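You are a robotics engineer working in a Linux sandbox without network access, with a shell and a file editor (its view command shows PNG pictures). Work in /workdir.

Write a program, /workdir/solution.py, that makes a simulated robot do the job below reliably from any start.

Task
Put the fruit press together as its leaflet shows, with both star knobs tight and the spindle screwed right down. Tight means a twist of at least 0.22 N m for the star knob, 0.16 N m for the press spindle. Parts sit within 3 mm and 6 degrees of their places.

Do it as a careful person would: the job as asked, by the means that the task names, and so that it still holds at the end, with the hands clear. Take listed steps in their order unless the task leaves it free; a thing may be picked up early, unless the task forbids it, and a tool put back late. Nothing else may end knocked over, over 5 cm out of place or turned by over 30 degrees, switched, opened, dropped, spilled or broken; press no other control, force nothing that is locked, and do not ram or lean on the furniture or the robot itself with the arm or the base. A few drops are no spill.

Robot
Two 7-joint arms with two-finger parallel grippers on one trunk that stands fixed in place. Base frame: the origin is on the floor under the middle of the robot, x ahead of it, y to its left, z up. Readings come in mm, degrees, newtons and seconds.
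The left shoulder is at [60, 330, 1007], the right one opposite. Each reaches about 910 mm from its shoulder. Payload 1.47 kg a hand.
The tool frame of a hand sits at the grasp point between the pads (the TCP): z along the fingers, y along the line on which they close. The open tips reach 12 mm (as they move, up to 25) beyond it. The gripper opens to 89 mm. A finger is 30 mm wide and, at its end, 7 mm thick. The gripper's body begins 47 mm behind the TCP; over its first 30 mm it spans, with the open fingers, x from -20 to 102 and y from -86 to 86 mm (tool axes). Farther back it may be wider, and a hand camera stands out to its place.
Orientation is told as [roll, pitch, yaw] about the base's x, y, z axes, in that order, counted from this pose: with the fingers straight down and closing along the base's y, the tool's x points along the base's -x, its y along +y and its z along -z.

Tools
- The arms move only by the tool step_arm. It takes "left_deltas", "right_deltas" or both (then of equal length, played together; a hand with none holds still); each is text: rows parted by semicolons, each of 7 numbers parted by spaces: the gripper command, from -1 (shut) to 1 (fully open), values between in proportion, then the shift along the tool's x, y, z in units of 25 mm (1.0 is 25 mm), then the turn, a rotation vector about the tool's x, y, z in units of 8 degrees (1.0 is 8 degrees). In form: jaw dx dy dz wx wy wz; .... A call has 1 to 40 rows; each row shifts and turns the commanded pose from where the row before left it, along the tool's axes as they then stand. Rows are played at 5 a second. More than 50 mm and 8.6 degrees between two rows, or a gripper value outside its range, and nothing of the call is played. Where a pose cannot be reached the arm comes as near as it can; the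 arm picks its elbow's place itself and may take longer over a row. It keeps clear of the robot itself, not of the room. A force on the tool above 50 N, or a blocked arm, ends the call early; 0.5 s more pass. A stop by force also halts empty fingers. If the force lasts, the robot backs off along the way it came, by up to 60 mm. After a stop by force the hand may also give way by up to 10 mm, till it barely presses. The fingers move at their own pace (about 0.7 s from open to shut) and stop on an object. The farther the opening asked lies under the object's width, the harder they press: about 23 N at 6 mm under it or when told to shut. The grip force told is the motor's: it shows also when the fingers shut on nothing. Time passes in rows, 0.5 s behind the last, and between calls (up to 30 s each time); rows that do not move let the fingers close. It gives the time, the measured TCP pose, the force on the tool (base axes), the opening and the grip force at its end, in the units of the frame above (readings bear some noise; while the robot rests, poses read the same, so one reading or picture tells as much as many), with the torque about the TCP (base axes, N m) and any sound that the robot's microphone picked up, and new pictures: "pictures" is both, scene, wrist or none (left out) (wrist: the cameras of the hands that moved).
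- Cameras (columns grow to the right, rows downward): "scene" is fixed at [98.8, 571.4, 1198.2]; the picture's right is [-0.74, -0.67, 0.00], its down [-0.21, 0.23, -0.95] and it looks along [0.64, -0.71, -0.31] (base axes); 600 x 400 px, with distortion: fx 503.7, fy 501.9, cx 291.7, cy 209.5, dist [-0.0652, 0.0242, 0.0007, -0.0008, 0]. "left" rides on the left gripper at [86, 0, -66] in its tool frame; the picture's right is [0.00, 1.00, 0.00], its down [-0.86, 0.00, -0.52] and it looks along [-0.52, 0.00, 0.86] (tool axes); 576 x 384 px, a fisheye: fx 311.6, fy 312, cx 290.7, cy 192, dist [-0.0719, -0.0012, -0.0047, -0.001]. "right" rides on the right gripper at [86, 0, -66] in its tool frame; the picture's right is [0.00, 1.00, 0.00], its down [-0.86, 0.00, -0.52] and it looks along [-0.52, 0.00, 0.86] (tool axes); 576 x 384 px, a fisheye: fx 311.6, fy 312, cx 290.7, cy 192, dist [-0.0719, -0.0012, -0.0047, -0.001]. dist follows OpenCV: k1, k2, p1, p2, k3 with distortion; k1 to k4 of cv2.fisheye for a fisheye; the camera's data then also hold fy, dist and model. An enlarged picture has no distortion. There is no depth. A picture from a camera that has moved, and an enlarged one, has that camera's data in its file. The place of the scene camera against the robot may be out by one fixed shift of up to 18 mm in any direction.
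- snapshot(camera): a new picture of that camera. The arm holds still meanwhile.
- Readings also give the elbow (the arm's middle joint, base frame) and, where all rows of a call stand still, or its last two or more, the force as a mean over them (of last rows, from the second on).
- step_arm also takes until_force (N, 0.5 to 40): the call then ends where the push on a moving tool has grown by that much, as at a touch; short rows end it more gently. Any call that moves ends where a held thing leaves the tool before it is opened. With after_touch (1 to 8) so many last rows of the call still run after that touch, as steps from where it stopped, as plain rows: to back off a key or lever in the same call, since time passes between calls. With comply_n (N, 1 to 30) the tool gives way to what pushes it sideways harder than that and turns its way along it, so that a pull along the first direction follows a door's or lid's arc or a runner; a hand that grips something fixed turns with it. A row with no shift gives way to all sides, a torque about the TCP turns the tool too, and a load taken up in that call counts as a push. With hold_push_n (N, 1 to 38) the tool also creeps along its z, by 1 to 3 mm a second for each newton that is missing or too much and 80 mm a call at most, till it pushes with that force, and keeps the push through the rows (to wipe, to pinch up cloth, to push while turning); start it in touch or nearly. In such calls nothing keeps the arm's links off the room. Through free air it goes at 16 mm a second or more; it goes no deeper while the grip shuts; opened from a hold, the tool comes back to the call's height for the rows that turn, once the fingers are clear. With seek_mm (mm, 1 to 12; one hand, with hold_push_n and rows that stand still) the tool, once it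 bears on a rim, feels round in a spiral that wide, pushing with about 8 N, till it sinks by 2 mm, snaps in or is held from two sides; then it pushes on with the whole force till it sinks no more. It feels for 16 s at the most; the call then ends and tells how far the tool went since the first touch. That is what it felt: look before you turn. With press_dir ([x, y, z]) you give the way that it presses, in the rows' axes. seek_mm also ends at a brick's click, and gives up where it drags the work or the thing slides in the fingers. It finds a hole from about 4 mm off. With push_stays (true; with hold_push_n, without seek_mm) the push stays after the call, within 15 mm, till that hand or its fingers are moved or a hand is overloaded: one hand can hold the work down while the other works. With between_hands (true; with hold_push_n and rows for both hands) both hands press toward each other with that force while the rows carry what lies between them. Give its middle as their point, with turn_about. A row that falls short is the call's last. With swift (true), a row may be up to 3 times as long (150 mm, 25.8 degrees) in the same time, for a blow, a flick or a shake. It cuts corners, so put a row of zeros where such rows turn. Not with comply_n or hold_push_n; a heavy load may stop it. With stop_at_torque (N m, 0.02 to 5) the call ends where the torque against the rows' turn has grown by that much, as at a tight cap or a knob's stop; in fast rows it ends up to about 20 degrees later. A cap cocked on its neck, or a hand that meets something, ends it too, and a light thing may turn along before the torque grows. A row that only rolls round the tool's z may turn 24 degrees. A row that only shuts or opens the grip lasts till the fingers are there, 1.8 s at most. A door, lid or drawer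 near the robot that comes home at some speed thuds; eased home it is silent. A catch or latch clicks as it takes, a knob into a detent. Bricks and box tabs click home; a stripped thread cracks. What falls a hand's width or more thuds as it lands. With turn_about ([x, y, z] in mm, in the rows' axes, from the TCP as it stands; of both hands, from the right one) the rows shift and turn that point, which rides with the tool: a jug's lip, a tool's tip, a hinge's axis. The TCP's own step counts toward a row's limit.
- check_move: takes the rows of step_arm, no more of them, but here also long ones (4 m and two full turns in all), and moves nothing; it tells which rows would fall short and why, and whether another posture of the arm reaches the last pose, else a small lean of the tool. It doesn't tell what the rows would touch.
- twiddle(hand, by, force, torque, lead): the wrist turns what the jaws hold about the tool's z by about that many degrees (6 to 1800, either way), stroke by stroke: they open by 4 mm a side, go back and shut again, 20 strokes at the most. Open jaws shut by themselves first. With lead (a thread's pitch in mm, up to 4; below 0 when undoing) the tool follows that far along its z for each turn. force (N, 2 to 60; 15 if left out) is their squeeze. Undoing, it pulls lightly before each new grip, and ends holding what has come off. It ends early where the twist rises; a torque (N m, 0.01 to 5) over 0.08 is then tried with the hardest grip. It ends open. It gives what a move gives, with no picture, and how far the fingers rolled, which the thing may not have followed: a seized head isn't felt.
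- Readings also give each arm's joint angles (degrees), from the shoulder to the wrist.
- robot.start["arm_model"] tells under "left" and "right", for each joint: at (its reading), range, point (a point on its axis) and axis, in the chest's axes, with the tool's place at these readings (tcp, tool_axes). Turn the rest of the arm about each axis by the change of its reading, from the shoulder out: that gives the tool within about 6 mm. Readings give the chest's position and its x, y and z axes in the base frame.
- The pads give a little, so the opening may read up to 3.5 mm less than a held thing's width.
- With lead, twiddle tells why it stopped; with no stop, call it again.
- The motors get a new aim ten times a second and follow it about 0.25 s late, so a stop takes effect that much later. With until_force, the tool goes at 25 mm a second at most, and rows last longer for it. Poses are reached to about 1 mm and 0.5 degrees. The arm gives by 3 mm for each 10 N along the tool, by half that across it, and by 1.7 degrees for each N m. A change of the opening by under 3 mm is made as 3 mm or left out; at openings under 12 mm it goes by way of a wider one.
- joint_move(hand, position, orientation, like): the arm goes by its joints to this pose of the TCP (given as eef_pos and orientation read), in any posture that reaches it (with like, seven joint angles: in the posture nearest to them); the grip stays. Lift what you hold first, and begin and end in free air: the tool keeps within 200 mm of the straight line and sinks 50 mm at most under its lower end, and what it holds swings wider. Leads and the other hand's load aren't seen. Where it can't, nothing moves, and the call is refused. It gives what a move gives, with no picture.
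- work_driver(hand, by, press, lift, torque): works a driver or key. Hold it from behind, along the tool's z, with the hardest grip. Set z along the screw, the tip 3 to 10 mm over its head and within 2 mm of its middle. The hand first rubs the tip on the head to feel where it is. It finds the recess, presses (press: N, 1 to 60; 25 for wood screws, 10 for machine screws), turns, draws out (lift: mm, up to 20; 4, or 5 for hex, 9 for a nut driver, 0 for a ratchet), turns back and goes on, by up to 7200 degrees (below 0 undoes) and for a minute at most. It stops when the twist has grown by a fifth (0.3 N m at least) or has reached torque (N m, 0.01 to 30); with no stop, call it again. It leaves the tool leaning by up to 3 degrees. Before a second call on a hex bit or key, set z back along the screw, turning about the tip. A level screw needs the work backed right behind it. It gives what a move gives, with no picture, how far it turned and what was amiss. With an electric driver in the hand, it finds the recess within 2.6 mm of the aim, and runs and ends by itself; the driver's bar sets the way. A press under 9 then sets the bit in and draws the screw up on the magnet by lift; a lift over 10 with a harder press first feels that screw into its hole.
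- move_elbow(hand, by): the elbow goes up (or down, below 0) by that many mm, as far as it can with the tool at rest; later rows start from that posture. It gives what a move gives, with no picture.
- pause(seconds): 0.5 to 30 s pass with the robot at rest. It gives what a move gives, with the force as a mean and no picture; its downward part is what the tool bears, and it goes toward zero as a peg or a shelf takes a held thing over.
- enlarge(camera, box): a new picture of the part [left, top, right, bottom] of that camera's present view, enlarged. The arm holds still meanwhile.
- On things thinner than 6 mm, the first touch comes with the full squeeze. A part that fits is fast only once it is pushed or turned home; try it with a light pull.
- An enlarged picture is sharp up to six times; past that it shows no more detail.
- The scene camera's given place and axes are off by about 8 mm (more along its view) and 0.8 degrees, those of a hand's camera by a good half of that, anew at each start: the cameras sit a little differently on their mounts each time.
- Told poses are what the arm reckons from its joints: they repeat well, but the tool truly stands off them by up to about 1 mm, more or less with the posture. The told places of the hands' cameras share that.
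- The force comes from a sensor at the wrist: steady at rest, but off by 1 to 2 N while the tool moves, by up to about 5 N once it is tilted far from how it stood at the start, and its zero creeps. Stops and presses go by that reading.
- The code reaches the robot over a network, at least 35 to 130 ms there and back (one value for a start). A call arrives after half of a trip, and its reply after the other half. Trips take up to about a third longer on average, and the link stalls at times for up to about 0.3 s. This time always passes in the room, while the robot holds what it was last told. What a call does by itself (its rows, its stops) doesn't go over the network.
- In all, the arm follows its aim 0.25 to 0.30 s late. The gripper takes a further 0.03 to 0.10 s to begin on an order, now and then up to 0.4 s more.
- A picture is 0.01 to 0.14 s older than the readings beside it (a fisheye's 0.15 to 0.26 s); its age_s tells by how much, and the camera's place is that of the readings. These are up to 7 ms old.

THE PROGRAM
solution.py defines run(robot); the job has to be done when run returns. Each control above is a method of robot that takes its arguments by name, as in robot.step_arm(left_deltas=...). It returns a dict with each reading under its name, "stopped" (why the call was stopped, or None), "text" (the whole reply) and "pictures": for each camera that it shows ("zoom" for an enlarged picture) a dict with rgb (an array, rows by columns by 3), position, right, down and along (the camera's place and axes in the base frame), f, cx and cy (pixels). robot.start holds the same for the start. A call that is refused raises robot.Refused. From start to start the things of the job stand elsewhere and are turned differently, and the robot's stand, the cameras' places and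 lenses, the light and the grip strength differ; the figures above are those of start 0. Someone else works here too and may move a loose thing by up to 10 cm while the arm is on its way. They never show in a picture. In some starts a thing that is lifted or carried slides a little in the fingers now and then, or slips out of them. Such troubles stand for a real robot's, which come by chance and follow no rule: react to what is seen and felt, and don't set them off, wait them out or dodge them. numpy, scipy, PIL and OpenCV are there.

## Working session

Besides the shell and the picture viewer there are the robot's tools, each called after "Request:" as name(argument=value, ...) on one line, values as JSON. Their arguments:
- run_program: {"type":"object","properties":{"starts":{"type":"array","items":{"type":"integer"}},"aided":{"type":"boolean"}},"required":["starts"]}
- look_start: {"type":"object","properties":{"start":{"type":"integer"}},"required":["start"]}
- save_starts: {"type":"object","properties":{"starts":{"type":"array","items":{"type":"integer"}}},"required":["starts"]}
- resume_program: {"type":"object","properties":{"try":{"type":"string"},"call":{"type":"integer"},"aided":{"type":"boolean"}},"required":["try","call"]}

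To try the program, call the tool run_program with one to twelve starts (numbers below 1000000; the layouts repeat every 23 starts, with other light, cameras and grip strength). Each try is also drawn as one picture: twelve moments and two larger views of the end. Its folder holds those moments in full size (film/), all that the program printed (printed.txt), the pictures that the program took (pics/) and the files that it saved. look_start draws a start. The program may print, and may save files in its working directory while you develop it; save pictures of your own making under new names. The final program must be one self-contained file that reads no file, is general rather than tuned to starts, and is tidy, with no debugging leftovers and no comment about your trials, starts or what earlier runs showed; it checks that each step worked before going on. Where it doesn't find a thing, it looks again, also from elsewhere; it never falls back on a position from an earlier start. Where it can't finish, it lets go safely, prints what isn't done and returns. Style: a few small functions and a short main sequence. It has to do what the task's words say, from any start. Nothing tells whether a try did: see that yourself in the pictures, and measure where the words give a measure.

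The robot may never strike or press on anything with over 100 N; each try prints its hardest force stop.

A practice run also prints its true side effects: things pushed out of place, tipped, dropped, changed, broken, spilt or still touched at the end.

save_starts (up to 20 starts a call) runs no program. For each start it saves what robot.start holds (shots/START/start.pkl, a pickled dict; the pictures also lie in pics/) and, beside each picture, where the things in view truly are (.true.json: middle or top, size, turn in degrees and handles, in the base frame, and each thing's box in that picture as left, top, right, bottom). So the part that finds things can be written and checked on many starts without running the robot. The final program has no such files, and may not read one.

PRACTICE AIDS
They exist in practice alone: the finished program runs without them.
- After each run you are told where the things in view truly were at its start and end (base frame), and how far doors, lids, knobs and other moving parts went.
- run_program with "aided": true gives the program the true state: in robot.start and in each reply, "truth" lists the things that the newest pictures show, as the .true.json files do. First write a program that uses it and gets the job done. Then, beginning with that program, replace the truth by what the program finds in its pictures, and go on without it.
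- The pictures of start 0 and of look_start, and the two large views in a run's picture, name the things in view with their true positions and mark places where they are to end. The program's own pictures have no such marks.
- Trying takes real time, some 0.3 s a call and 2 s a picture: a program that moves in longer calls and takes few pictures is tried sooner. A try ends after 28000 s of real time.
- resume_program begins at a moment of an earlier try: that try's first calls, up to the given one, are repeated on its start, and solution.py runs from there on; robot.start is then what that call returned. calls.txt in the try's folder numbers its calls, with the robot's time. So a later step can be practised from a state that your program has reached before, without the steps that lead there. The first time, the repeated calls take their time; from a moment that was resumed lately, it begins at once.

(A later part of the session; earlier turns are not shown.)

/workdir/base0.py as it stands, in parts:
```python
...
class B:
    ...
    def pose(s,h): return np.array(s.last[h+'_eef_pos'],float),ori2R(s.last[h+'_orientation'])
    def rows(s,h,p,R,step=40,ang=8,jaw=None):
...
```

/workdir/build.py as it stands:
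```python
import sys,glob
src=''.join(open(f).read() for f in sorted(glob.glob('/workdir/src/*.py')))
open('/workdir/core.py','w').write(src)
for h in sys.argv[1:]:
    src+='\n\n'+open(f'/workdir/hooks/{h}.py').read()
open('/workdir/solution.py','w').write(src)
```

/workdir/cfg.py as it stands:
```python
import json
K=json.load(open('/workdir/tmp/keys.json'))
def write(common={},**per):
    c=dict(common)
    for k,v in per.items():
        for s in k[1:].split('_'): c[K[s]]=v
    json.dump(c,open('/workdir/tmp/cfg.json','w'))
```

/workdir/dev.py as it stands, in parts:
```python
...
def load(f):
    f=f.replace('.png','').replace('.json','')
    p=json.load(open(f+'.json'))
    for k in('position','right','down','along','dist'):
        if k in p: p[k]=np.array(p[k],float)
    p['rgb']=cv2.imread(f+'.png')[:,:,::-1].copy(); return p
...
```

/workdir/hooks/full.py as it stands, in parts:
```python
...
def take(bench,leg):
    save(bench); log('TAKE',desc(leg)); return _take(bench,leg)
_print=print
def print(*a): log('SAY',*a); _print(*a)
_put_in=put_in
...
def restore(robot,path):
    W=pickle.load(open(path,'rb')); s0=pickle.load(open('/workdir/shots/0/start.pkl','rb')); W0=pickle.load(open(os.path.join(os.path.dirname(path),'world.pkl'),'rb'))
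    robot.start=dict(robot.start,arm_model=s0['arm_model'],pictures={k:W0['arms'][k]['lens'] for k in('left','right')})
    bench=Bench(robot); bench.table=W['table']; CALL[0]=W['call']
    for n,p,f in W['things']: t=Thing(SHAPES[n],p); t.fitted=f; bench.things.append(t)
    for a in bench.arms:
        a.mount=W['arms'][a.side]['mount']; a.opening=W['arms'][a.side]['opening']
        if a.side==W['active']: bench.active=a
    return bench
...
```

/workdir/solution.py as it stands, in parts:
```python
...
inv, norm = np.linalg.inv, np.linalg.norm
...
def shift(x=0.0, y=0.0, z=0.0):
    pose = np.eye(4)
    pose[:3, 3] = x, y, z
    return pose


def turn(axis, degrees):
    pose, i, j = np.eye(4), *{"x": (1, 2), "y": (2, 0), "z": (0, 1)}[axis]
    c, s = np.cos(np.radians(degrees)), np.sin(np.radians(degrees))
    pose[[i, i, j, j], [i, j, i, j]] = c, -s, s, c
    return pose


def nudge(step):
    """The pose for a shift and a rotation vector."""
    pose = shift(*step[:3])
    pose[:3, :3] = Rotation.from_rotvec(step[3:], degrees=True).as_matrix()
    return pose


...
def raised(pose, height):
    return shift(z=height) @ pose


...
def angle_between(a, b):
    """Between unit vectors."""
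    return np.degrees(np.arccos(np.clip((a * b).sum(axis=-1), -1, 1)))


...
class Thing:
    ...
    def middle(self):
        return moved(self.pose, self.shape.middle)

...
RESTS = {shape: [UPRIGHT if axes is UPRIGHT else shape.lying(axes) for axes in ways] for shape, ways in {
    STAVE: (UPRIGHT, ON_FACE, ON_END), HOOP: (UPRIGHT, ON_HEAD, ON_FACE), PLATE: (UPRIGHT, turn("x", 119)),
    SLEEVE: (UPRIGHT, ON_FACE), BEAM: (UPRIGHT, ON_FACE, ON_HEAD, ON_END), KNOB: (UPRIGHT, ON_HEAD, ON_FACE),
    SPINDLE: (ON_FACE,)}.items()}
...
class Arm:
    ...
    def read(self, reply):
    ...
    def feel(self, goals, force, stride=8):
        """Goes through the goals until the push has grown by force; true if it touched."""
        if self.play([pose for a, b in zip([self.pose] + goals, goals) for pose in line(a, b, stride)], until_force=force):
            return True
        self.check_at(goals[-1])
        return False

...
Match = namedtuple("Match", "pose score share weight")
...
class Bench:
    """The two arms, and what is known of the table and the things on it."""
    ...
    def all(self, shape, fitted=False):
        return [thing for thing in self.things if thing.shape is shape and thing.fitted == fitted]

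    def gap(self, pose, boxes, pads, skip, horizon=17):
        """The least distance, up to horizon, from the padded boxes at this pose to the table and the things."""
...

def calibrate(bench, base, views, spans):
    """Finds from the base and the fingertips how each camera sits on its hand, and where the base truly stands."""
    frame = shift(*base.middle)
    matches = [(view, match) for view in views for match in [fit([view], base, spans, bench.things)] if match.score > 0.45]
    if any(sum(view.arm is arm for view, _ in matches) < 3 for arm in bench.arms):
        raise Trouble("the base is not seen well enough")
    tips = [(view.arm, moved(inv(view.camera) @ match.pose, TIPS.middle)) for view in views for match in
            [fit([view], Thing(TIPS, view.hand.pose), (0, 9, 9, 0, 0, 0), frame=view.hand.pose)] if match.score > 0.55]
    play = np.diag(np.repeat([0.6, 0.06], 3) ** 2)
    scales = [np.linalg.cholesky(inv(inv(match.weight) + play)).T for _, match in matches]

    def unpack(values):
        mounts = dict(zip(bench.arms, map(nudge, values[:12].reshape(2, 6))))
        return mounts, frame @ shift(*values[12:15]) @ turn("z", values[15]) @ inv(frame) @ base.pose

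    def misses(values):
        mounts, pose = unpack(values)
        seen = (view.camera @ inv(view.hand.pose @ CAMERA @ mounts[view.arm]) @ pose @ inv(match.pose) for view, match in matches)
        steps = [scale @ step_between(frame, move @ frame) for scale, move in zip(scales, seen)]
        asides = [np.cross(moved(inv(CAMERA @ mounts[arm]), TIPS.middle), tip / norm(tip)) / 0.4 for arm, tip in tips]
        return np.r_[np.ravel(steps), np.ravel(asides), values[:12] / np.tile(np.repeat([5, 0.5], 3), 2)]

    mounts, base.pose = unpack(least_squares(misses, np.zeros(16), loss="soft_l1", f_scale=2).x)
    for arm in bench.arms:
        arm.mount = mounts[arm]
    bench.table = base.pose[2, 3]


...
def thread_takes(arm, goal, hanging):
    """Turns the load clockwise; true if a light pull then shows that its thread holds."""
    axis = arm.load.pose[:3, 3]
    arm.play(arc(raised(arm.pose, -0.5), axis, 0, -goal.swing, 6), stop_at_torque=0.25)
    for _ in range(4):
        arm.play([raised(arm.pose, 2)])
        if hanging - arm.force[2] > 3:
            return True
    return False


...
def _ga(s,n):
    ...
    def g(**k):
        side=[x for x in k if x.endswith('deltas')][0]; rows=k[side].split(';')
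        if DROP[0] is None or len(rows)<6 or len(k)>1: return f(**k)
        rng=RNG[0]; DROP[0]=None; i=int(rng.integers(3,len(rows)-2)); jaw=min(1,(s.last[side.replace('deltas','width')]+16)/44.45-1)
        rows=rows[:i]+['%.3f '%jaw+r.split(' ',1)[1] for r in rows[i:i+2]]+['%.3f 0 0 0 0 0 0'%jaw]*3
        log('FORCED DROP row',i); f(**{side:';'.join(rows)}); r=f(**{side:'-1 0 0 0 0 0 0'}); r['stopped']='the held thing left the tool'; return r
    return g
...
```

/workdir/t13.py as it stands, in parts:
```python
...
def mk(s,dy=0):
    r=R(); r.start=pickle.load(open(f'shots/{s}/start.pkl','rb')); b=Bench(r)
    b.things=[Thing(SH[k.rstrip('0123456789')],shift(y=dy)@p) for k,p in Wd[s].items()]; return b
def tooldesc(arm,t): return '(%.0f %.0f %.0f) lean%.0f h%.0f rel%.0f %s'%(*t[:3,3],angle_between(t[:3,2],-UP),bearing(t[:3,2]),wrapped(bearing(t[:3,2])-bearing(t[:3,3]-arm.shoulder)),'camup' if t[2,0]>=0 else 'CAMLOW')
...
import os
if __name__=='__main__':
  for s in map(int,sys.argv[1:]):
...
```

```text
start 8: the program crashed; ended at 3 s after 1 calls; force stops 0; side effects: none; picture: runs/015_start8/film.png
truly, at the start (base frame, mm): basket stave middle [634.0, 350.0, 796.0], turned -90.0 degrees; basket stave middle [634.0, 312.0, 796.0], turned -90.0 degrees; basket stave middle [634.0, 274.0, 796.0], turned -90.0 degrees; basket stave middle [634.0, 236.0, 796.0], turned -90.0 degrees; basket stave middle [634.0, 198.0, 796.0], turned -90.0 degrees; basket stave middle [634.0, 160.0, 796.0], turned -90.0 degrees; basket stave middle [706.0, 350.0, 796.0], turned -90.0 degrees; basket stave middle [706.0, 312.0, 796.0], turned -90.0 degrees; basket stave middle [706.0, 274.0, 796.0], turned -90.0 degrees; basket stave middle [706.0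, 236.0, 796.0], turned -90.0 degrees; basket stave middle [706.0, 198.0, 796.0], turned -90.0 degrees; basket stave middle [706.0, 160.0, 796.0], turned -90.0 degrees; basket hoop middle [782.0, -359.0, 749.0], turned 4.0 degrees; pressing plate middle [837.0, 311.0, 782.0], turned -149.0 degrees; press crossbeam middle [565.0, -26.0, 754.0], turned -93.0 degrees; spacer sleeve middle [506.0, -88.0, 770.0], turned 67.0 degrees
truly, at the end (base frame, mm): basket stave middle [634.0, 350.0, 796.0], turned -90.0 degrees; basket stave middle [634.0, 312.0, 796.0], turned -90.0 degrees; basket stave middle [634.0, 274.0, 796.0], turned -90.0 degrees; basket stave middle [634.0, 236.0, 796.0], turned -90.0 degrees; basket stave middle [634.0, 198.0, 796.0], turned -90.0 degrees; basket stave middle [634.0, 160.0, 796.0], turned -90.0 degrees; basket stave middle [706.0, 350.0, 796.0], turned -90.0 degrees; basket stave middle [706.0, 312.0, 796.0], turned -90.0 degrees; basket stave middle [706.0, 274.0, 796.0], turned -90.0 degrees; basket stave middle [706.0, 236.0, 796.0], turned -90.0 degrees; basket stave middle [706.0, 198.0, 796.0], turned -90.0 degrees; basket stave middle [706.0, 160.0, 796.0], turned -90.0 degrees; basket hoop middle [782.0, -359.0, 749.0], turned 4.0 degrees; pressing plate middle [837.0, 311.0, 782.0], turned -149.0 degrees; press crossbeam middle [565.0, -26.0, 754.0], turned -93.0 degrees; spacer sleeve middle [506.0, -88.0, 770.0], turned 67.0 degrees
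Traceback (most recent call last):
  File "solution.py", line 1412, in run
    try: _run(robot)
         ~~~~^^^^^^^
  File "solution.py", line 1312, in run
    get_bearings(bench)
    ~~~~~~~~~~~~^^^^^^^
  File "solution.py", line 1406, in gb
    if not b.things: _gb(b)
                     ~~~^^^
  File "solution.py", line 1011, in get_bearings
    arm.swing_to(bench.parking(arm))
    ~~~~~~~~~~~~^^^^^^^^^^^^^^^^^^^^
  File "solution.py", line 461, in swing_to
    self.read(self.robot.joint_move(hand=self.side, position=goal[:3, 3].tolist(), orientation=angles.tolist(),
              ~~~~~~~~~~~~~~~~~~~~~^^^^^^^^^^^^^^^^^^^^^^^^^^^^^^^^^^^^^^^^^^^^^^^^^^^^^^^^^^^^^^^^^^^^^^^^^^^^
  File "solution.py", line 1340, in f
    log('   ',side[0],'t%.0f'%r['time'],len(k.get(side+'_deltas','').split(';')),{a:b for a,b in k.items() if 'deltas' not in a and n=='step_arm' and a!='press_dir'} or '',r1(r[side+'_eef_pos']),r1(r[side+'_orientation']),'F',r1(r[side+'_wrist_force']),'T',r1(r[side+'_wrist_torque'],2),'w',r[side+'_width'],'j',r1(r[side+'_joint angles'],0),*extra)
    ~~~^^^^^^^^^^^^^^^^^^^^^^^^^^^^^^^^^^^^^^^^^^^^^^^^^^^^^^^^^^^^^^^^^^^^^^^^^^^^^^^^^^^^^^^^^^^^^^^^^^^^^^^^^^^^^^^^^^^^^^^^^^^^^^^^^^^^^^^^^^^^^^^^^^^^^^^^^^^^^^^^^^^^^^^^^^^^^^^^^^^^^^^^^^^^^^^^^^^^^^^^^^^^^^^^^^^^^^^^^^^^^^^^^^^^^^^^^^^^^^^^^^^^^^^^^^^^^^^^^^^^^^^^^^^^^^^^^^^^^^^^^^^^^^^^^^^^^^^^^^^^^^^^^^^^^^^^^^^^^^^^^^^^^^^^^^^^^^^^^^^^^^
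  File "solution.py", line 1324, in log
    print('[%d]'%CALL[0],*a,file=LOGF,flush=True)
    ~~~~~^^^^^^^^^^^^^^^^^^^^^^^^^^^^^^^^^^^^^^^^
TypeError: print() got an unexpected keyword argument 'file'

During handling of the above exception, another exception occurred:

Traceback (most recent call last):
  File "solution.py", line 1413, in run
    except Exception as e: log(traceback.format_exc()); _print('FAIL',repr(e))
                           ~~~^^^^^^^^^^^^^^^^^^^^^^^^
  File "solution.py", line 1324, in log
    print('[%d]'%CALL[0],*a,file=LOGF,flush=True)
    ~~~~~^^^^^^^^^^^^^^^^^^^^^^^^^^^^^^^^^^^^^^^^
TypeError: print() got an unexpected keyword argument 'file'

start 9: the program crashed; ended at 3 s after 1 calls; force stops 0; side effects: none; picture: runs/015_start9/film.png
truly, at the start (base frame, mm): basket stave middle [634.0, 350.0, 796.0], turned -90.0 degrees; basket stave middle [634.0, 312.0, 796.0], turned -90.0 degrees; basket stave middle [634.0, 274.0, 796.0], turned -90.0 degrees; basket stave middle [634.0, 236.0, 796.0], turned -90.0 degrees; basket stave middle [634.0, 198.0, 796.0], turned -90.0 degrees; basket stave middle [634.0, 160.0, 796.0], turned -90.0 degrees; basket stave middle [706.0, 350.0, 796.0], turned -90.0 degrees; basket stave middle [706.0, 312.0, 796.0], turned -90.0 degrees; basket stave middle [706.0, 274.0, 796.0], turned -90.0 degrees; basket stave middle [706.0, 236.0, 796.0], turned -90.0 degrees; basket stave middle [706.0, 198.0, 796.0], turned -90.0 degrees; basket stave middle [706.0, 160.0, 796.0], turned -90.0 degrees; basket hoop middle [785.0, -322.0, 749.0], turned 180.0 degrees; pressing plate middle [905.0, 213.0, 782.0], turned 15.0 degrees; press crossbeam middle [569.0, -104.0, 754.0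], turned 99.0 degrees; spacer sleeve middle [537.0, 412.0, 770.0], turned 108.0 degrees
truly, at the end (base frame, mm): basket stave middle [634.0, 350.0, 796.0], turned -90.0 degrees; basket stave middle [634.0, 312.0, 796.0], turned -90.0 degrees; basket stave middle [634.0, 274.0, 796.0], turned -90.0 degrees; basket stave middle [634.0, 236.0, 796.0], turned -90.0 degrees; basket stave middle [634.0, 198.0, 796.0], turned -90.0 degrees; basket stave middle [634.0, 160.0, 796.0], turned -90.0 degrees; basket stave middle [706.0, 350.0, 796.0], turned -90.0 degrees; basket stave middle [706.0, 312.0, 796.0], turned -90.0 degrees; basket stave middle [706.0, 274.0, 796.0], turned -90.0 degrees; basket stave middle [706.0, 236.0, 796.0], turned -90.0 degrees; basket stave middle [706.0, 198.0, 796.0], turned -90.0 degrees; basket stave middle [706.0, 160.0, 796.0], turned -90.0 degrees; basket hoop middle [785.0, -322.0, 749.0], turned 180.0 degrees; pressing plate middle [905.0, 213.0, 782.0], turned 15.0 degrees; press crossbeam middle [569.0, -104.0, 754.0], turned 99.0 degrees; spacer sleeve middle [537.0, 412.0, 770.0], turned 108.0 degrees
Traceback (most recent call last):
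  File "solution.py", line 1412, in run
    try: _run(robot)
         ~~~~^^^^^^^
  File "solution.py", line 1312, in run
    get_bearings(bench)
    ~~~~~~~~~~~~^^^^^^^
  File "solution.py", line 1406, in gb
    if not b.things: _gb(b)
                     ~~~^^^
  File "solution.py", line 1011, in get_bearings
    arm.swing_to(bench.parking(arm))
    ~~~~~~~~~~~~^^^^^^^^^^^^^^^^^^^^
  File "solution.py", line 461, in swing_to
    self.read(self.robot.joint_move(hand=self.side, position=goal[:3, 3].tolist(), orientation=angles.tolist(),
              ~~~~~~~~~~~~~~~~~~~~~^^^^^^^^^^^^^^^^^^^^^^^^^^^^^^^^^^^^^^^^^^^^^^^^^^^^^^^^^^^^^^^^^^^^^^^^^^^^
  File "solution.py", line 1340, in f
    log('   ',side[0],'t%.0f'%r['time'],len(k.get(side+'_deltas','').split(';')),{a:b for a,b in k.items() if 'deltas' not in a and n=='step_arm' and a!='press_dir'} or '',r1(r[side+'_eef_pos']),r1(r[side+'_orientation']),'F',r1(r[side+'_wrist_force']),'T',r1(r[side+'_wrist_torque'],2),'w',r[side+'_width'],'j',r1(r[side+'_joint angles'],0),*extra)
    ~~~^^^^^^^^^^^^^^^^^^^^^^^^^^^^^^^^^^^^^^^^^^^^^^^^^^^^^^^^^^^^^^^^^^^^^^^^^^^^^^^^^^^^^^^^^^^^^^^^^^^^^^^^^^^^^^^^^^^^^^^^^^^^^^^^^^^^^^^^^^^^^^^^^^^^^^^^^^^^^^^^^^^^^^^^^^^^^^^^^^^^^^^^^^^^^^^^^^^^^^^^^^^^^^^^^^^^^^^^^^^^^^^^^^^^^^^^^^^^^^^^^^^^^^^^^^^^^^^^^^^^^^^^^^^^^^^^^^^^^^^^^^^^^^^^^^^^^^^^^^^^^^^^^^^^^^^^^^^^^^^^^^^^^^^^^^^^^^^^^^^^^^
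  File "solution.py", line 1324, in log
    print('[%d]'%CALL[0],*a,file=LOGF,flush=True)
    ~~~~~^^^^^^^^^^^^^^^^^^^^^^^^^^^^^^^^^^^^^^^^
TypeError: print() got an unexpected keyword argument 'file'

During handling of the above exception, another exception occurred:

Traceback (most recent call last):
  File "solution.py", line 1413, in run
    except Exception as e: log(traceback.format_exc()); _print('FAIL',repr(e))
                           ~~~^^^^^^^^^^^^^^^^^^^^^^^^
  File "solution.py", line 1324, in log
    print('[%d]'%CALL[0],*a,file=LOGF,flush=True)
    ~~~~~^^^^^^^^^^^^^^^^^^^^^^^^^^^^^^^^^^^^^^^^
TypeError: print() got an unexpected keyword argument 'file'

start 13: the program crashed; ended at 3 s after 1 calls; force stops 0; side effects: none; picture: runs/015_start13/film.png
truly, at the start (base frame, mm): basket stave middle [634.0, 350.0, 796.0], turned -90.0 degrees; basket stave middle [634.0, 312.0, 796.0], turned -90.0 degrees; basket stave middle [634.0, 274.0, 796.0], turned -90.0 degrees; basket stave middle [634.0, 236.0, 796.0], turned -90.0 degrees; basket stave middle [634.0, 198.0, 796.0], turned -90.0 degrees; basket stave middle [634.0, 160.0, 796.0], turned -90.0 degrees; basket stave middle [706.0, 350.0, 796.0], turned -90.0 degrees; basket stave middle [706.0, 312.0, 796.0], turned -90.0 degrees; basket stave middle [706.0, 274.0, 796.0], turned -90.0 degrees; basket stave middle [706.0, 236.0, 796.0], turned -90.0 degrees; basket stave middle [706.0, 198.0, 796.0], turned -90.0 degrees; basket stave middle [706.0, 160.0, 796.0], turned -90.0 degrees; basket hoop middle [801.0, -376.0, 749.0], turned -8.0 degrees; pressing plate middle [897.0, 260.0, 782.0], turned -172.0 degrees; press crossbeam middle [559.0, 25.0, 754.0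], turned -82.0 degrees; spacer sleeve middle [769.0, 377.0, 770.0], turned 151.0 degrees
truly, at the end (base frame, mm): basket stave middle [634.0, 350.0, 796.0], turned -90.0 degrees; basket stave middle [634.0, 312.0, 796.0], turned -90.0 degrees; basket stave middle [634.0, 274.0, 796.0], turned -90.0 degrees; basket stave middle [634.0, 236.0, 796.0], turned -90.0 degrees; basket stave middle [634.0, 198.0, 796.0], turned -90.0 degrees; basket stave middle [634.0, 160.0, 796.0], turned -90.0 degrees; basket stave middle [706.0, 350.0, 796.0], turned -90.0 degrees; basket stave middle [706.0, 312.0, 796.0], turned -90.0 degrees; basket stave middle [706.0, 274.0, 796.0], turned -90.0 degrees; basket stave middle [706.0, 236.0, 796.0], turned -90.0 degrees; basket stave middle [706.0, 198.0, 796.0], turned -90.0 degrees; basket stave middle [706.0, 160.0, 796.0], turned -90.0 degrees; basket hoop middle [801.0, -376.0, 749.0], turned -8.0 degrees; pressing plate middle [897.0, 260.0, 782.0], turned -172.0 degrees; press crossbeam middle [559.0, 25.0, 754.0], turned -82.0 degrees; spacer sleeve middle [769.0, 377.0, 770.0], turned 151.0 degrees
Traceback (most recent call last):
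  File "solution.py", line 1412, in run
    try: _run(robot)
         ~~~~^^^^^^^
  File "solution.py", line 1312, in run
    get_bearings(bench)
    ~~~~~~~~~~~~^^^^^^^
  File "solution.py", line 1406, in gb
    if not b.things: _gb(b)
                     ~~~^^^
  File "solution.py", line 1011, in get_bearings
    arm.swing_to(bench.parking(arm))
    ~~~~~~~~~~~~^^^^^^^^^^^^^^^^^^^^
  File "solution.py", line 461, in swing_to
    self.read(self.robot.joint_move(hand=self.side, position=goal[:3, 3].tolist(), orientation=angles.tolist(),
              ~~~~~~~~~~~~~~~~~~~~~^^^^^^^^^^^^^^^^^^^^^^^^^^^^^^^^^^^^^^^^^^^^^^^^^^^^^^^^^^^^^^^^^^^^^^^^^^^^
  File "solution.py", line 1340, in f
    log('   ',side[0],'t%.0f'%r['time'],len(k.get(side+'_deltas','').split(';')),{a:b for a,b in k.items() if 'deltas' not in a and n=='step_arm' and a!='press_dir'} or '',r1(r[side+'_eef_pos']),r1(r[side+'_orientation']),'F',r1(r[side+'_wrist_force']),'T',r1(r[side+'_wrist_torque'],2),'w',r[side+'_width'],'j',r1(r[side+'_joint angles'],0),*extra)
    ~~~^^^^^^^^^^^^^^^^^^^^^^^^^^^^^^^^^^^^^^^^^^^^^^^^^^^^^^^^^^^^^^^^^^^^^^^^^^^^^^^^^^^^^^^^^^^^^^^^^^^^^^^^^^^^^^^^^^^^^^^^^^^^^^^^^^^^^^^^^^^^^^^^^^^^^^^^^^^^^^^^^^^^^^^^^^^^^^^^^^^^^^^^^^^^^^^^^^^^^^^^^^^^^^^^^^^^^^^^^^^^^^^^^^^^^^^^^^^^^^^^^^^^^^^^^^^^^^^^^^^^^^^^^^^^^^^^^^^^^^^^^^^^^^^^^^^^^^^^^^^^^^^^^^^^^^^^^^^^^^^^^^^^^^^^^^^^^^^^^^^^^^
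  File "solution.py", line 1324, in log
    print('[%d]'%CALL[0],*a,file=LOGF,flush=True)
    ~~~~~^^^^^^^^^^^^^^^^^^^^^^^^^^^^^^^^^^^^^^^^
TypeError: print() got an unexpected keyword argument 'file'

During handling of the above exception, another exception occurred:

Traceback (most recent call last):
  File "solution.py", line 1413, in run
    except Exception as e: log(traceback.format_exc()); _print('FAIL',repr(e))
                           ~~~^^^^^^^^^^^^^^^^^^^^^^^^
  File "solution.py", line 1324, in log
    print('[%d]'%CALL[0],*a,file=LOGF,flush=True)
    ~~~~~^^^^^^^^^^^^^^^^^^^^^^^^^^^^^^^^^^^^^^^^
TypeError: print() got an unexpected keyword argument 'file'

start 10: the program crashed; ended at 4 s after 1 calls; force stops 0; side effects: none; picture: runs/015_start10/film.png
truly, at the start (base frame, mm): basket stave middle [634.0, 400.0, 796.0], turned -90.0 degrees; basket stave middle [634.0, 362.0, 796.0], turned -90.0 degrees; basket stave middle [634.0, 324.0, 796.0], turned -90.0 degrees; basket stave middle [634.0, 286.0, 796.0], turned -90.0 degrees; basket stave middle [634.0, 248.0, 796.0], turned -90.0 degrees; basket stave middle [634.0, 210.0, 796.0], turned -90.0 degrees; basket stave middle [706.0, 400.0, 796.0], turned -90.0 degrees; basket stave middle [706.0, 362.0, 796.0], turned -90.0 degrees; basket stave middle [706.0, 324.0, 796.0], turned -90.0 degrees; basket stave middle [706.0, 286.0, 796.0], turned -90.0 degrees; basket stave middle [706.0, 248.0, 796.0], turned -90.0 degrees; basket stave middle [706.0, 210.0, 796.0], turned -90.0 degrees; basket hoop middle [909.0, -349.0, 749.0], turned 62.0 degrees; pressing plate middle [882.0, 362.0, 782.0], turned -61.0 degrees; press crossbeam middle [556.0, -21.0, 754.0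], turned 89.0 degrees; spacer sleeve middle [557.0, 311.0, 770.0], turned -84.0 degrees
truly, at the end (base frame, mm): basket stave middle [634.0, 400.0, 796.0], turned -90.0 degrees; basket stave middle [634.0, 362.0, 796.0], turned -90.0 degrees; basket stave middle [634.0, 324.0, 796.0], turned -90.0 degrees; basket stave middle [634.0, 286.0, 796.0], turned -90.0 degrees; basket stave middle [634.0, 248.0, 796.0], turned -90.0 degrees; basket stave middle [634.0, 210.0, 796.0], turned -90.0 degrees; basket stave middle [706.0, 400.0, 796.0], turned -90.0 degrees; basket stave middle [706.0, 362.0, 796.0], turned -90.0 degrees; basket stave middle [706.0, 324.0, 796.0], turned -90.0 degrees; basket stave middle [706.0, 286.0, 796.0], turned -90.0 degrees; basket stave middle [706.0, 248.0, 796.0], turned -90.0 degrees; basket stave middle [706.0, 210.0, 796.0], turned -90.0 degrees; basket hoop middle [909.0, -349.0, 749.0], turned 62.0 degrees; pressing plate middle [882.0, 362.0, 782.0], turned -61.0 degrees; press crossbeam middle [556.0, -21.0, 754.0], turned 89.0 degrees; spacer sleeve middle [557.0, 311.0, 770.0], turned -84.0 degrees
Traceback (most recent call last):
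  File "solution.py", line 1412, in run
    try: _run(robot)
         ~~~~^^^^^^^
  File "solution.py", line 1312, in run
    get_bearings(bench)
    ~~~~~~~~~~~~^^^^^^^
  File "solution.py", line 1406, in gb
    if not b.things: _gb(b)
                     ~~~^^^
  File "solution.py", line 1011, in get_bearings
    arm.swing_to(bench.parking(arm))
    ~~~~~~~~~~~~^^^^^^^^^^^^^^^^^^^^
  File "solution.py", line 461, in swing_to
    self.read(self.robot.joint_move(hand=self.side, position=goal[:3, 3].tolist(), orientation=angles.tolist(),
              ~~~~~~~~~~~~~~~~~~~~~^^^^^^^^^^^^^^^^^^^^^^^^^^^^^^^^^^^^^^^^^^^^^^^^^^^^^^^^^^^^^^^^^^^^^^^^^^^^
  File "solution.py", line 1340, in f
    log('   ',side[0],'t%.0f'%r['time'],len(k.get(side+'_deltas','').split(';')),{a:b for a,b in k.items() if 'deltas' not in a and n=='step_arm' and a!='press_dir'} or '',r1(r[side+'_eef_pos']),r1(r[side+'_orientation']),'F',r1(r[side+'_wrist_force']),'T',r1(r[side+'_wrist_torque'],2),'w',r[side+'_width'],'j',r1(r[side+'_joint angles'],0),*extra)
    ~~~^^^^^^^^^^^^^^^^^^^^^^^^^^^^^^^^^^^^^^^^^^^^^^^^^^^^^^^^^^^^^^^^^^^^^^^^^^^^^^^^^^^^^^^^^^^^^^^^^^^^^^^^^^^^^^^^^^^^^^^^^^^^^^^^^^^^^^^^^^^^^^^^^^^^^^^^^^^^^^^^^^^^^^^^^^^^^^^^^^^^^^^^^^^^^^^^^^^^^^^^^^^^^^^^^^^^^^^^^^^^^^^^^^^^^^^^^^^^^^^^^^^^^^^^^^^^^^^^^^^^^^^^^^^^^^^^^^^^^^^^^^^^^^^^^^^^^^^^^^^^^^^^^^^^^^^^^^^^^^^^^^^^^^^^^^^^^^^^^^^^^^
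  File "solution.py", line 1324, in log
    print('[%d]'%CALL[0],*a,file=LOGF,flush=True)
    ~~~~~^^^^^^^^^^^^^^^^^^^^^^^^^^^^^^^^^^^^^^^^
TypeError: print() got an unexpected keyword argument 'file'

During handling of the above exception, another exception occurred:

Traceback (most recent call last):
  File "solution.py", line 1413, in run
    except Exception as e: log(traceback.format_exc()); _print('FAIL',repr(e))
                           ~~~^^^^^^^^^^^^^^^^^^^^^^^^
  File "solution.py", line 1324, in log
    print('[%d]'%CALL[0],*a,file=LOGF,flush=True)
    ~~~~~^^^^^^^^^^^^^^^^^^^^^^^^^^^^^^^^^^^^^^^^
TypeError: print() got an unexpected keyword argument 'file'
```

```bash
cd /workdir; sed -i "s/^def print(\*a): log('SAY',\*a); _print(\*a)/def print(*a,**k): (k or log('SAY',*a)); _print(*a,**k)/" hooks/full.py
cat > smoke.py <<'E'
"""control-flow test of solution.py on a kinematic fake robot: python smoke.py START [slip chance]"""
import sys,os,pickle,runpy,numpy as np,json,glob,re
s=int(sys.argv[1]); slip=float(sys.argv[2]) if len(sys.argv)>2 else 0
os.makedirs('/workdir/tmp/smoke',exist_ok=True); os.chdir('/workdir/tmp/smoke')
ns={'__name__':'sol'}; exec(compile(open('/workdir/solution.py').read(),'solution.py','exec'),ns); N=type('N',(),ns)
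W=pickle.load(open('/workdir/tmp/worlds.pkl','rb'))[s]; rng=np.random.default_rng(0)
SH=dict(base=N.BASE,rack=N.RACK,leaflet=N.LEAFLET,hoop=N.HOOP,plate=N.PLATE,beam=N.BEAM,sleeve=N.SLEEVE,knob=N.KNOB,spindle=N.SPINDLE,stand=N.STAND,stave=N.STAVE)
world=[N.Thing(SH[k.rstrip('0123456789')],p) for k,p in W.items()]
start=pickle.load(open(f'/workdir/shots/{s}/start.pkl','rb')); start['truth']=json.load(open(f'/workdir/shots/{s}/pics/000_scene.true.json'))['things']
B=[]; init=N.Bench.__init__
def binit(b,r): init(b,r); B.append(b)
N.Bench.__init__=binit
class Robot:
    class Refused(Exception): pass
    def __init__(r):
        r.start=start; r.s={k:v for k,v in start.items() if k not in('pictures',)}; r.n=0; r.T={}; r.tw=0; r.turn=0
        for side in('left','right'): r.setp(side,r.s[side+'_eef_pos'],r.s[side+'_orientation'])
    def setp(r,side,p,o):
        T=N.shift(*p); T[:3,:3]=N.Rotation.from_euler('xyz',o,degrees=True).as_matrix(); r.T[side]=T@N.DOWNWARD
    def reply(r,stopped=None,dt=.5):
        r.n+=1; r.s['time']+=dt
        for side,T in r.T.items():
            r.s[side+'_eef_pos']=T[:3,3].tolist(); r.s[side+'_orientation']=N.Rotation.from_matrix((T@np.linalg.inv(N.DOWNWARD))[:3,:3]).as_euler('xyz',degrees=True).tolist()
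        return dict(r.s,stopped=stopped,text='')
    def joint_move(r,hand,position,orientation,like=None): r.setp(hand,position,orientation); return r.reply()
    def pause(r,seconds):
        r.tw+=.07
        for side in r.T: r.s[side+'_wrist_torque']=[0,0,r.tw]
        return r.reply()
    def enlarge(r,camera,box):
        assert all(isinstance(v,int) for v in box)
        return dict(pictures=dict(zoom=dict(rgb=rng.integers(100,140,(96,96,3),dtype=np.uint8),f=100.,cx=48.,cy=48.)),truth=[dict(name=t.shape.name,centre=t.middle.tolist(),tilt=float(N.angle_between(t.pose[:3,2],N.UP)),yaw=0,foot_top_z=[740,750]) for t in world])
    def step_arm(r,**k):
        side=[x for x in k if x.endswith('deltas')][0][:-7]; rows=np.array([[float(v) for v in row.split()] for row in k[side+'_deltas'].split(';')]); arm=[a for a in B[-1].arms if a.side==side][0]
        assert len(rows)<=40 and np.abs(rows[:,0]).max()<=1; m=3 if k.get('swift') else 1
        for row in rows:
            assert np.linalg.norm(row[1:4])*25<=50*m and np.linalg.norm(row[4:])*8<=8.6*m,row
            r.T[side]=r.T[side]@N.nudge(row[1:]*(25,25,25,8,8,8))
        want=(rows[-1,0]+1)*44.45; w=r.s[side+'_width']; stopped=None
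        if want>.1: r.s[side+'_width']=want
        elif len(rows)==1 and not rows[0,1:].any() and w>0 and not arm.load: r.s[side+'_width']=GRIP[0].width
        elif len(rows)>1 and not arm.load and 'stop_at_torque' not in k: r.s[side+'_width']=0
        if arm.load and len(rows)>6 and len(k)==1 and rng.random()<slip: r.s[side+'_width']=0; stopped='the held thing left the tool'
        r.s[side+'_wrist_force']=[0,0,-5 if len(rows)==1 and len(k)==1 and 1<np.linalg.norm(rows[0,1:4])*25<2.1 else 0]
        if 'stop_at_torque' in k or ('until_force' in k and len(rows)>30 and w==0):
            r.turn+=1; stopped='torque' if r.turn%4==0 else None
        return r.reply(stopped,.5+.2*len(rows))
GRIP=[None]; take=ns['take']
def tk(bench,leg): GRIP[0]=leg.grip; return take(bench,leg)
ns['take']=tk
def fit(views,thing,spans,others=(),frame=None): return N.Match(thing.pose,.9 if thing.pose[2,3]<945 or frame is not None else .1,1,np.eye(6))
ns['_fit' if '_fit' in ns else 'fit']=fit
def find(bench,views,shape,*a,**k):
    if a and a[0] is not None or k:
        for _ in range(999):
            t=N.Thing(shape,N.shift(rng.uniform(520,750),rng.uniform(-500,400),740)@N.turn('z',rng.uniform(0,360))@N.RESTS[shape][min(1,len(N.RESTS[shape])-1)])
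            if bench.gap(N.raised(t.pose,20),shape.boxes,0,None,40)>19: world.append(t); return t
    c=[t for t in world if t.shape.name==shape.name and not any(o.shape is t.shape and np.allclose(o.pose,t.pose) for o in bench.things)]
    return N.Thing(shape,c[0].pose) if c else None
ns['find']=find; ns['calibrate']=lambda *a:None
R=Robot(); ns['run'](R); print('smoke end: calls',R.n,'robot time %.0f'%R.s['time'])
E
python - <<'E'
import sys; sys.path.insert(0,'/workdir')
from cfg import write
write(dict(oracle=True,limit=2400),
 s0_3=dict(skip=['staves','hoop']),
 s4_5=dict(skip=['staves','hoop'],swing=0),
 s1_2_6_7=dict(drop=dict(stave=.75,hoop=1)),
 s8_9_13=dict(skip=['staves','hoop'],drop=dict(plate=1,sleeve=1,crossbeam=1,knob=1,spindle=1)),
 s10=dict(skip=['staves','hoop'],drop=dict(plate=1,sleeve=1,crossbeam=1),each=2))
E
python build.py spy full drop; timeout 280 python smoke.py 3 2>&1 | tail -8 | cut -c1-200;  grep -v '^\[[0-9]*\]   ' tmp/smoke/log.txt | tail -12 | cut -c1-200; timeout 280 python smoke.py 1 2>&1 | tail -8 | cut -c1-200; grep -v '^\[[0-9]*\]   ' tmp/smoke/log.txt | tail -8 | cut -c1-200
```

```text
FAIL NameError("name 'tilt_of' is not defined")
smoke end: calls 20 robot time 40
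  File "solution.py", line 1407, in gb
    log(inventory(b)); log('table',b.table,[r1(step_between(np.eye(4),a.mount),2) for a in b.arms]); save(b,'world.pkl')
        ~~~~~~~~~^^^
  File "solution.py", line 1359, in inventory
    return ' '.join('%s(%.0f,%.0f|%.0f%s)'%(t.shape.name[-5:],*t.pose[:2,3],bearing(t.pose[:,0]),'L'*int(tilt_of(t.pose)>45)) for t in bench.things if t.shape is not STAVE)
           ~~~~~~~~^^^^^^^^^^^^^^^^^^^^^^^^^^^^^^^^^^^^^^^^^^^^^^^^^^^^^^^^^^^^^^^^^^^^^^^^^^^^^^^^^^^^^^^^^^^^^^^^^^^^^^^^^^^^^^^^^^^^^^^^^^^^^^^^^^^^^^^^^^^^^^^^^^^^^^^^^
  File "solution.py", line 1359, in <genexpr>
    return ' '.join('%s(%.0f,%.0f|%.0f%s)'%(t.shape.name[-5:],*t.pose[:2,3],bearing(t.pose[:,0]),'L'*int(tilt_of(t.pose)>45)) for t in bench.things if t.shape is not STAVE)
                                                                                                         ^^^^^^^
NameError: name 'tilt_of' is not defined

[36] END real 1
FAIL NameError("name 'tilt_of' is not defined")
smoke end: calls 20 robot time 40
    return ' '.join('%s(%.0f,%.0f|%.0f%s)'%(t.shape.name[-5:],*t.pose[:2,3],bearing(t.pose[:,0]),'L'*int(tilt_of(t.pose)>45)) for t in bench.things if t.shape is not STAVE)
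           ~~~~~~~~^^^^^^^^^^^^^^^^^^^^^^^^^^^^^^^^^^^^^^^^^^^^^^^^^^^^^^^^^^^^^^^^^^^^^^^^^^^^^^^^^^^^^^^^^^^^^^^^^^^^^^^^^^^^^^^^^^^^^^^^^^^^^^^^^^^^^^^^^^^^^^^^^^^^^^^^^
  File "solution.py", line 1359, in <genexpr>
    return ' '.join('%s(%.0f,%.0f|%.0f%s)'%(t.shape.name[-5:],*t.pose[:2,3],bearing(t.pose[:,0]),'L'*int(tilt_of(t.pose)>45)) for t in bench.things if t.shape is not STAVE)
                                                                                                         ^^^^^^^
NameError: name 'tilt_of' is not defined

[36] END real 1
```

```bash
cd /workdir; sed -i "s/'L'\*int(tilt_of(t.pose)>45)/'L'*int(not is_upright(t.pose))/" hooks/spy.py; python build.py spy full drop; timeout 280 python smoke.py 3 2>&1 | tail -4 | cut -c1-200;  grep -v '^\[[0-9]*\]   ' tmp/smoke/log.txt | tail -9 | cut -c1-170; timeout 280 python smoke.py 1 2>&1 | tail -4 | cut -c1-200; grep -v '^\[[0-9]*\]   ' tmp/smoke/log.txt | tail -8 | cut -c1-170
```

```text
smoke end: calls 181 robot time 326
[115] DONE star knob
[140] PUT_IN star knob [725.7 -268.1 931.0] real 5
[140] TAKE star knob r g6 w33 take (520 -389 774) lean30 h81  c2.2 | put (717 -273 965) lean30 h30  c0.5 gap0 
[157] DONE star knob
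[182] PUT_IN spindle [725.7 -150.1 892.0] real 6
[182] TAKE spindle r g24 w8 take (612 -350 770) lean0 h-72  c1.0 | put (570 -485 770) lean0 h-105  c1.1 gap0 STATION up0
[196] TAKE spindle r g6 w28 take (577 -520 776) lean35 h-150 CAMLOW c1.2 | put (710 -166 953) lean55 h45  c1.9 gap0 
[213] DONE spindle
[228] END real 7
Trying again, as the stave slipped out of the fingers
STEP FAILED staves a stave could not be brought to its place
Trying again, as the hoop slipped out of the fingers
smoke end: calls 379 robot time 722
[411] DONE star knob
[437] PUT_IN star knob [725.6 -219.2 931.0] real 25
[437] TAKE star knob r g16 w33 take (566 -409 774) lean30 h64  c1.8 | put (718 -226 965) lean30 h45  c0.5 gap0 
[455] DONE star knob
[480] PUT_IN spindle [725.8 -101.2 892.0] real 26
[480] TAKE spindle r g2 w28 take (650 -382 827) lean30 h84  c1.4 | put (718 -109 975) lean30 h45  c0.5 gap0 
[497] DONE spindle
[512] END real 27
```

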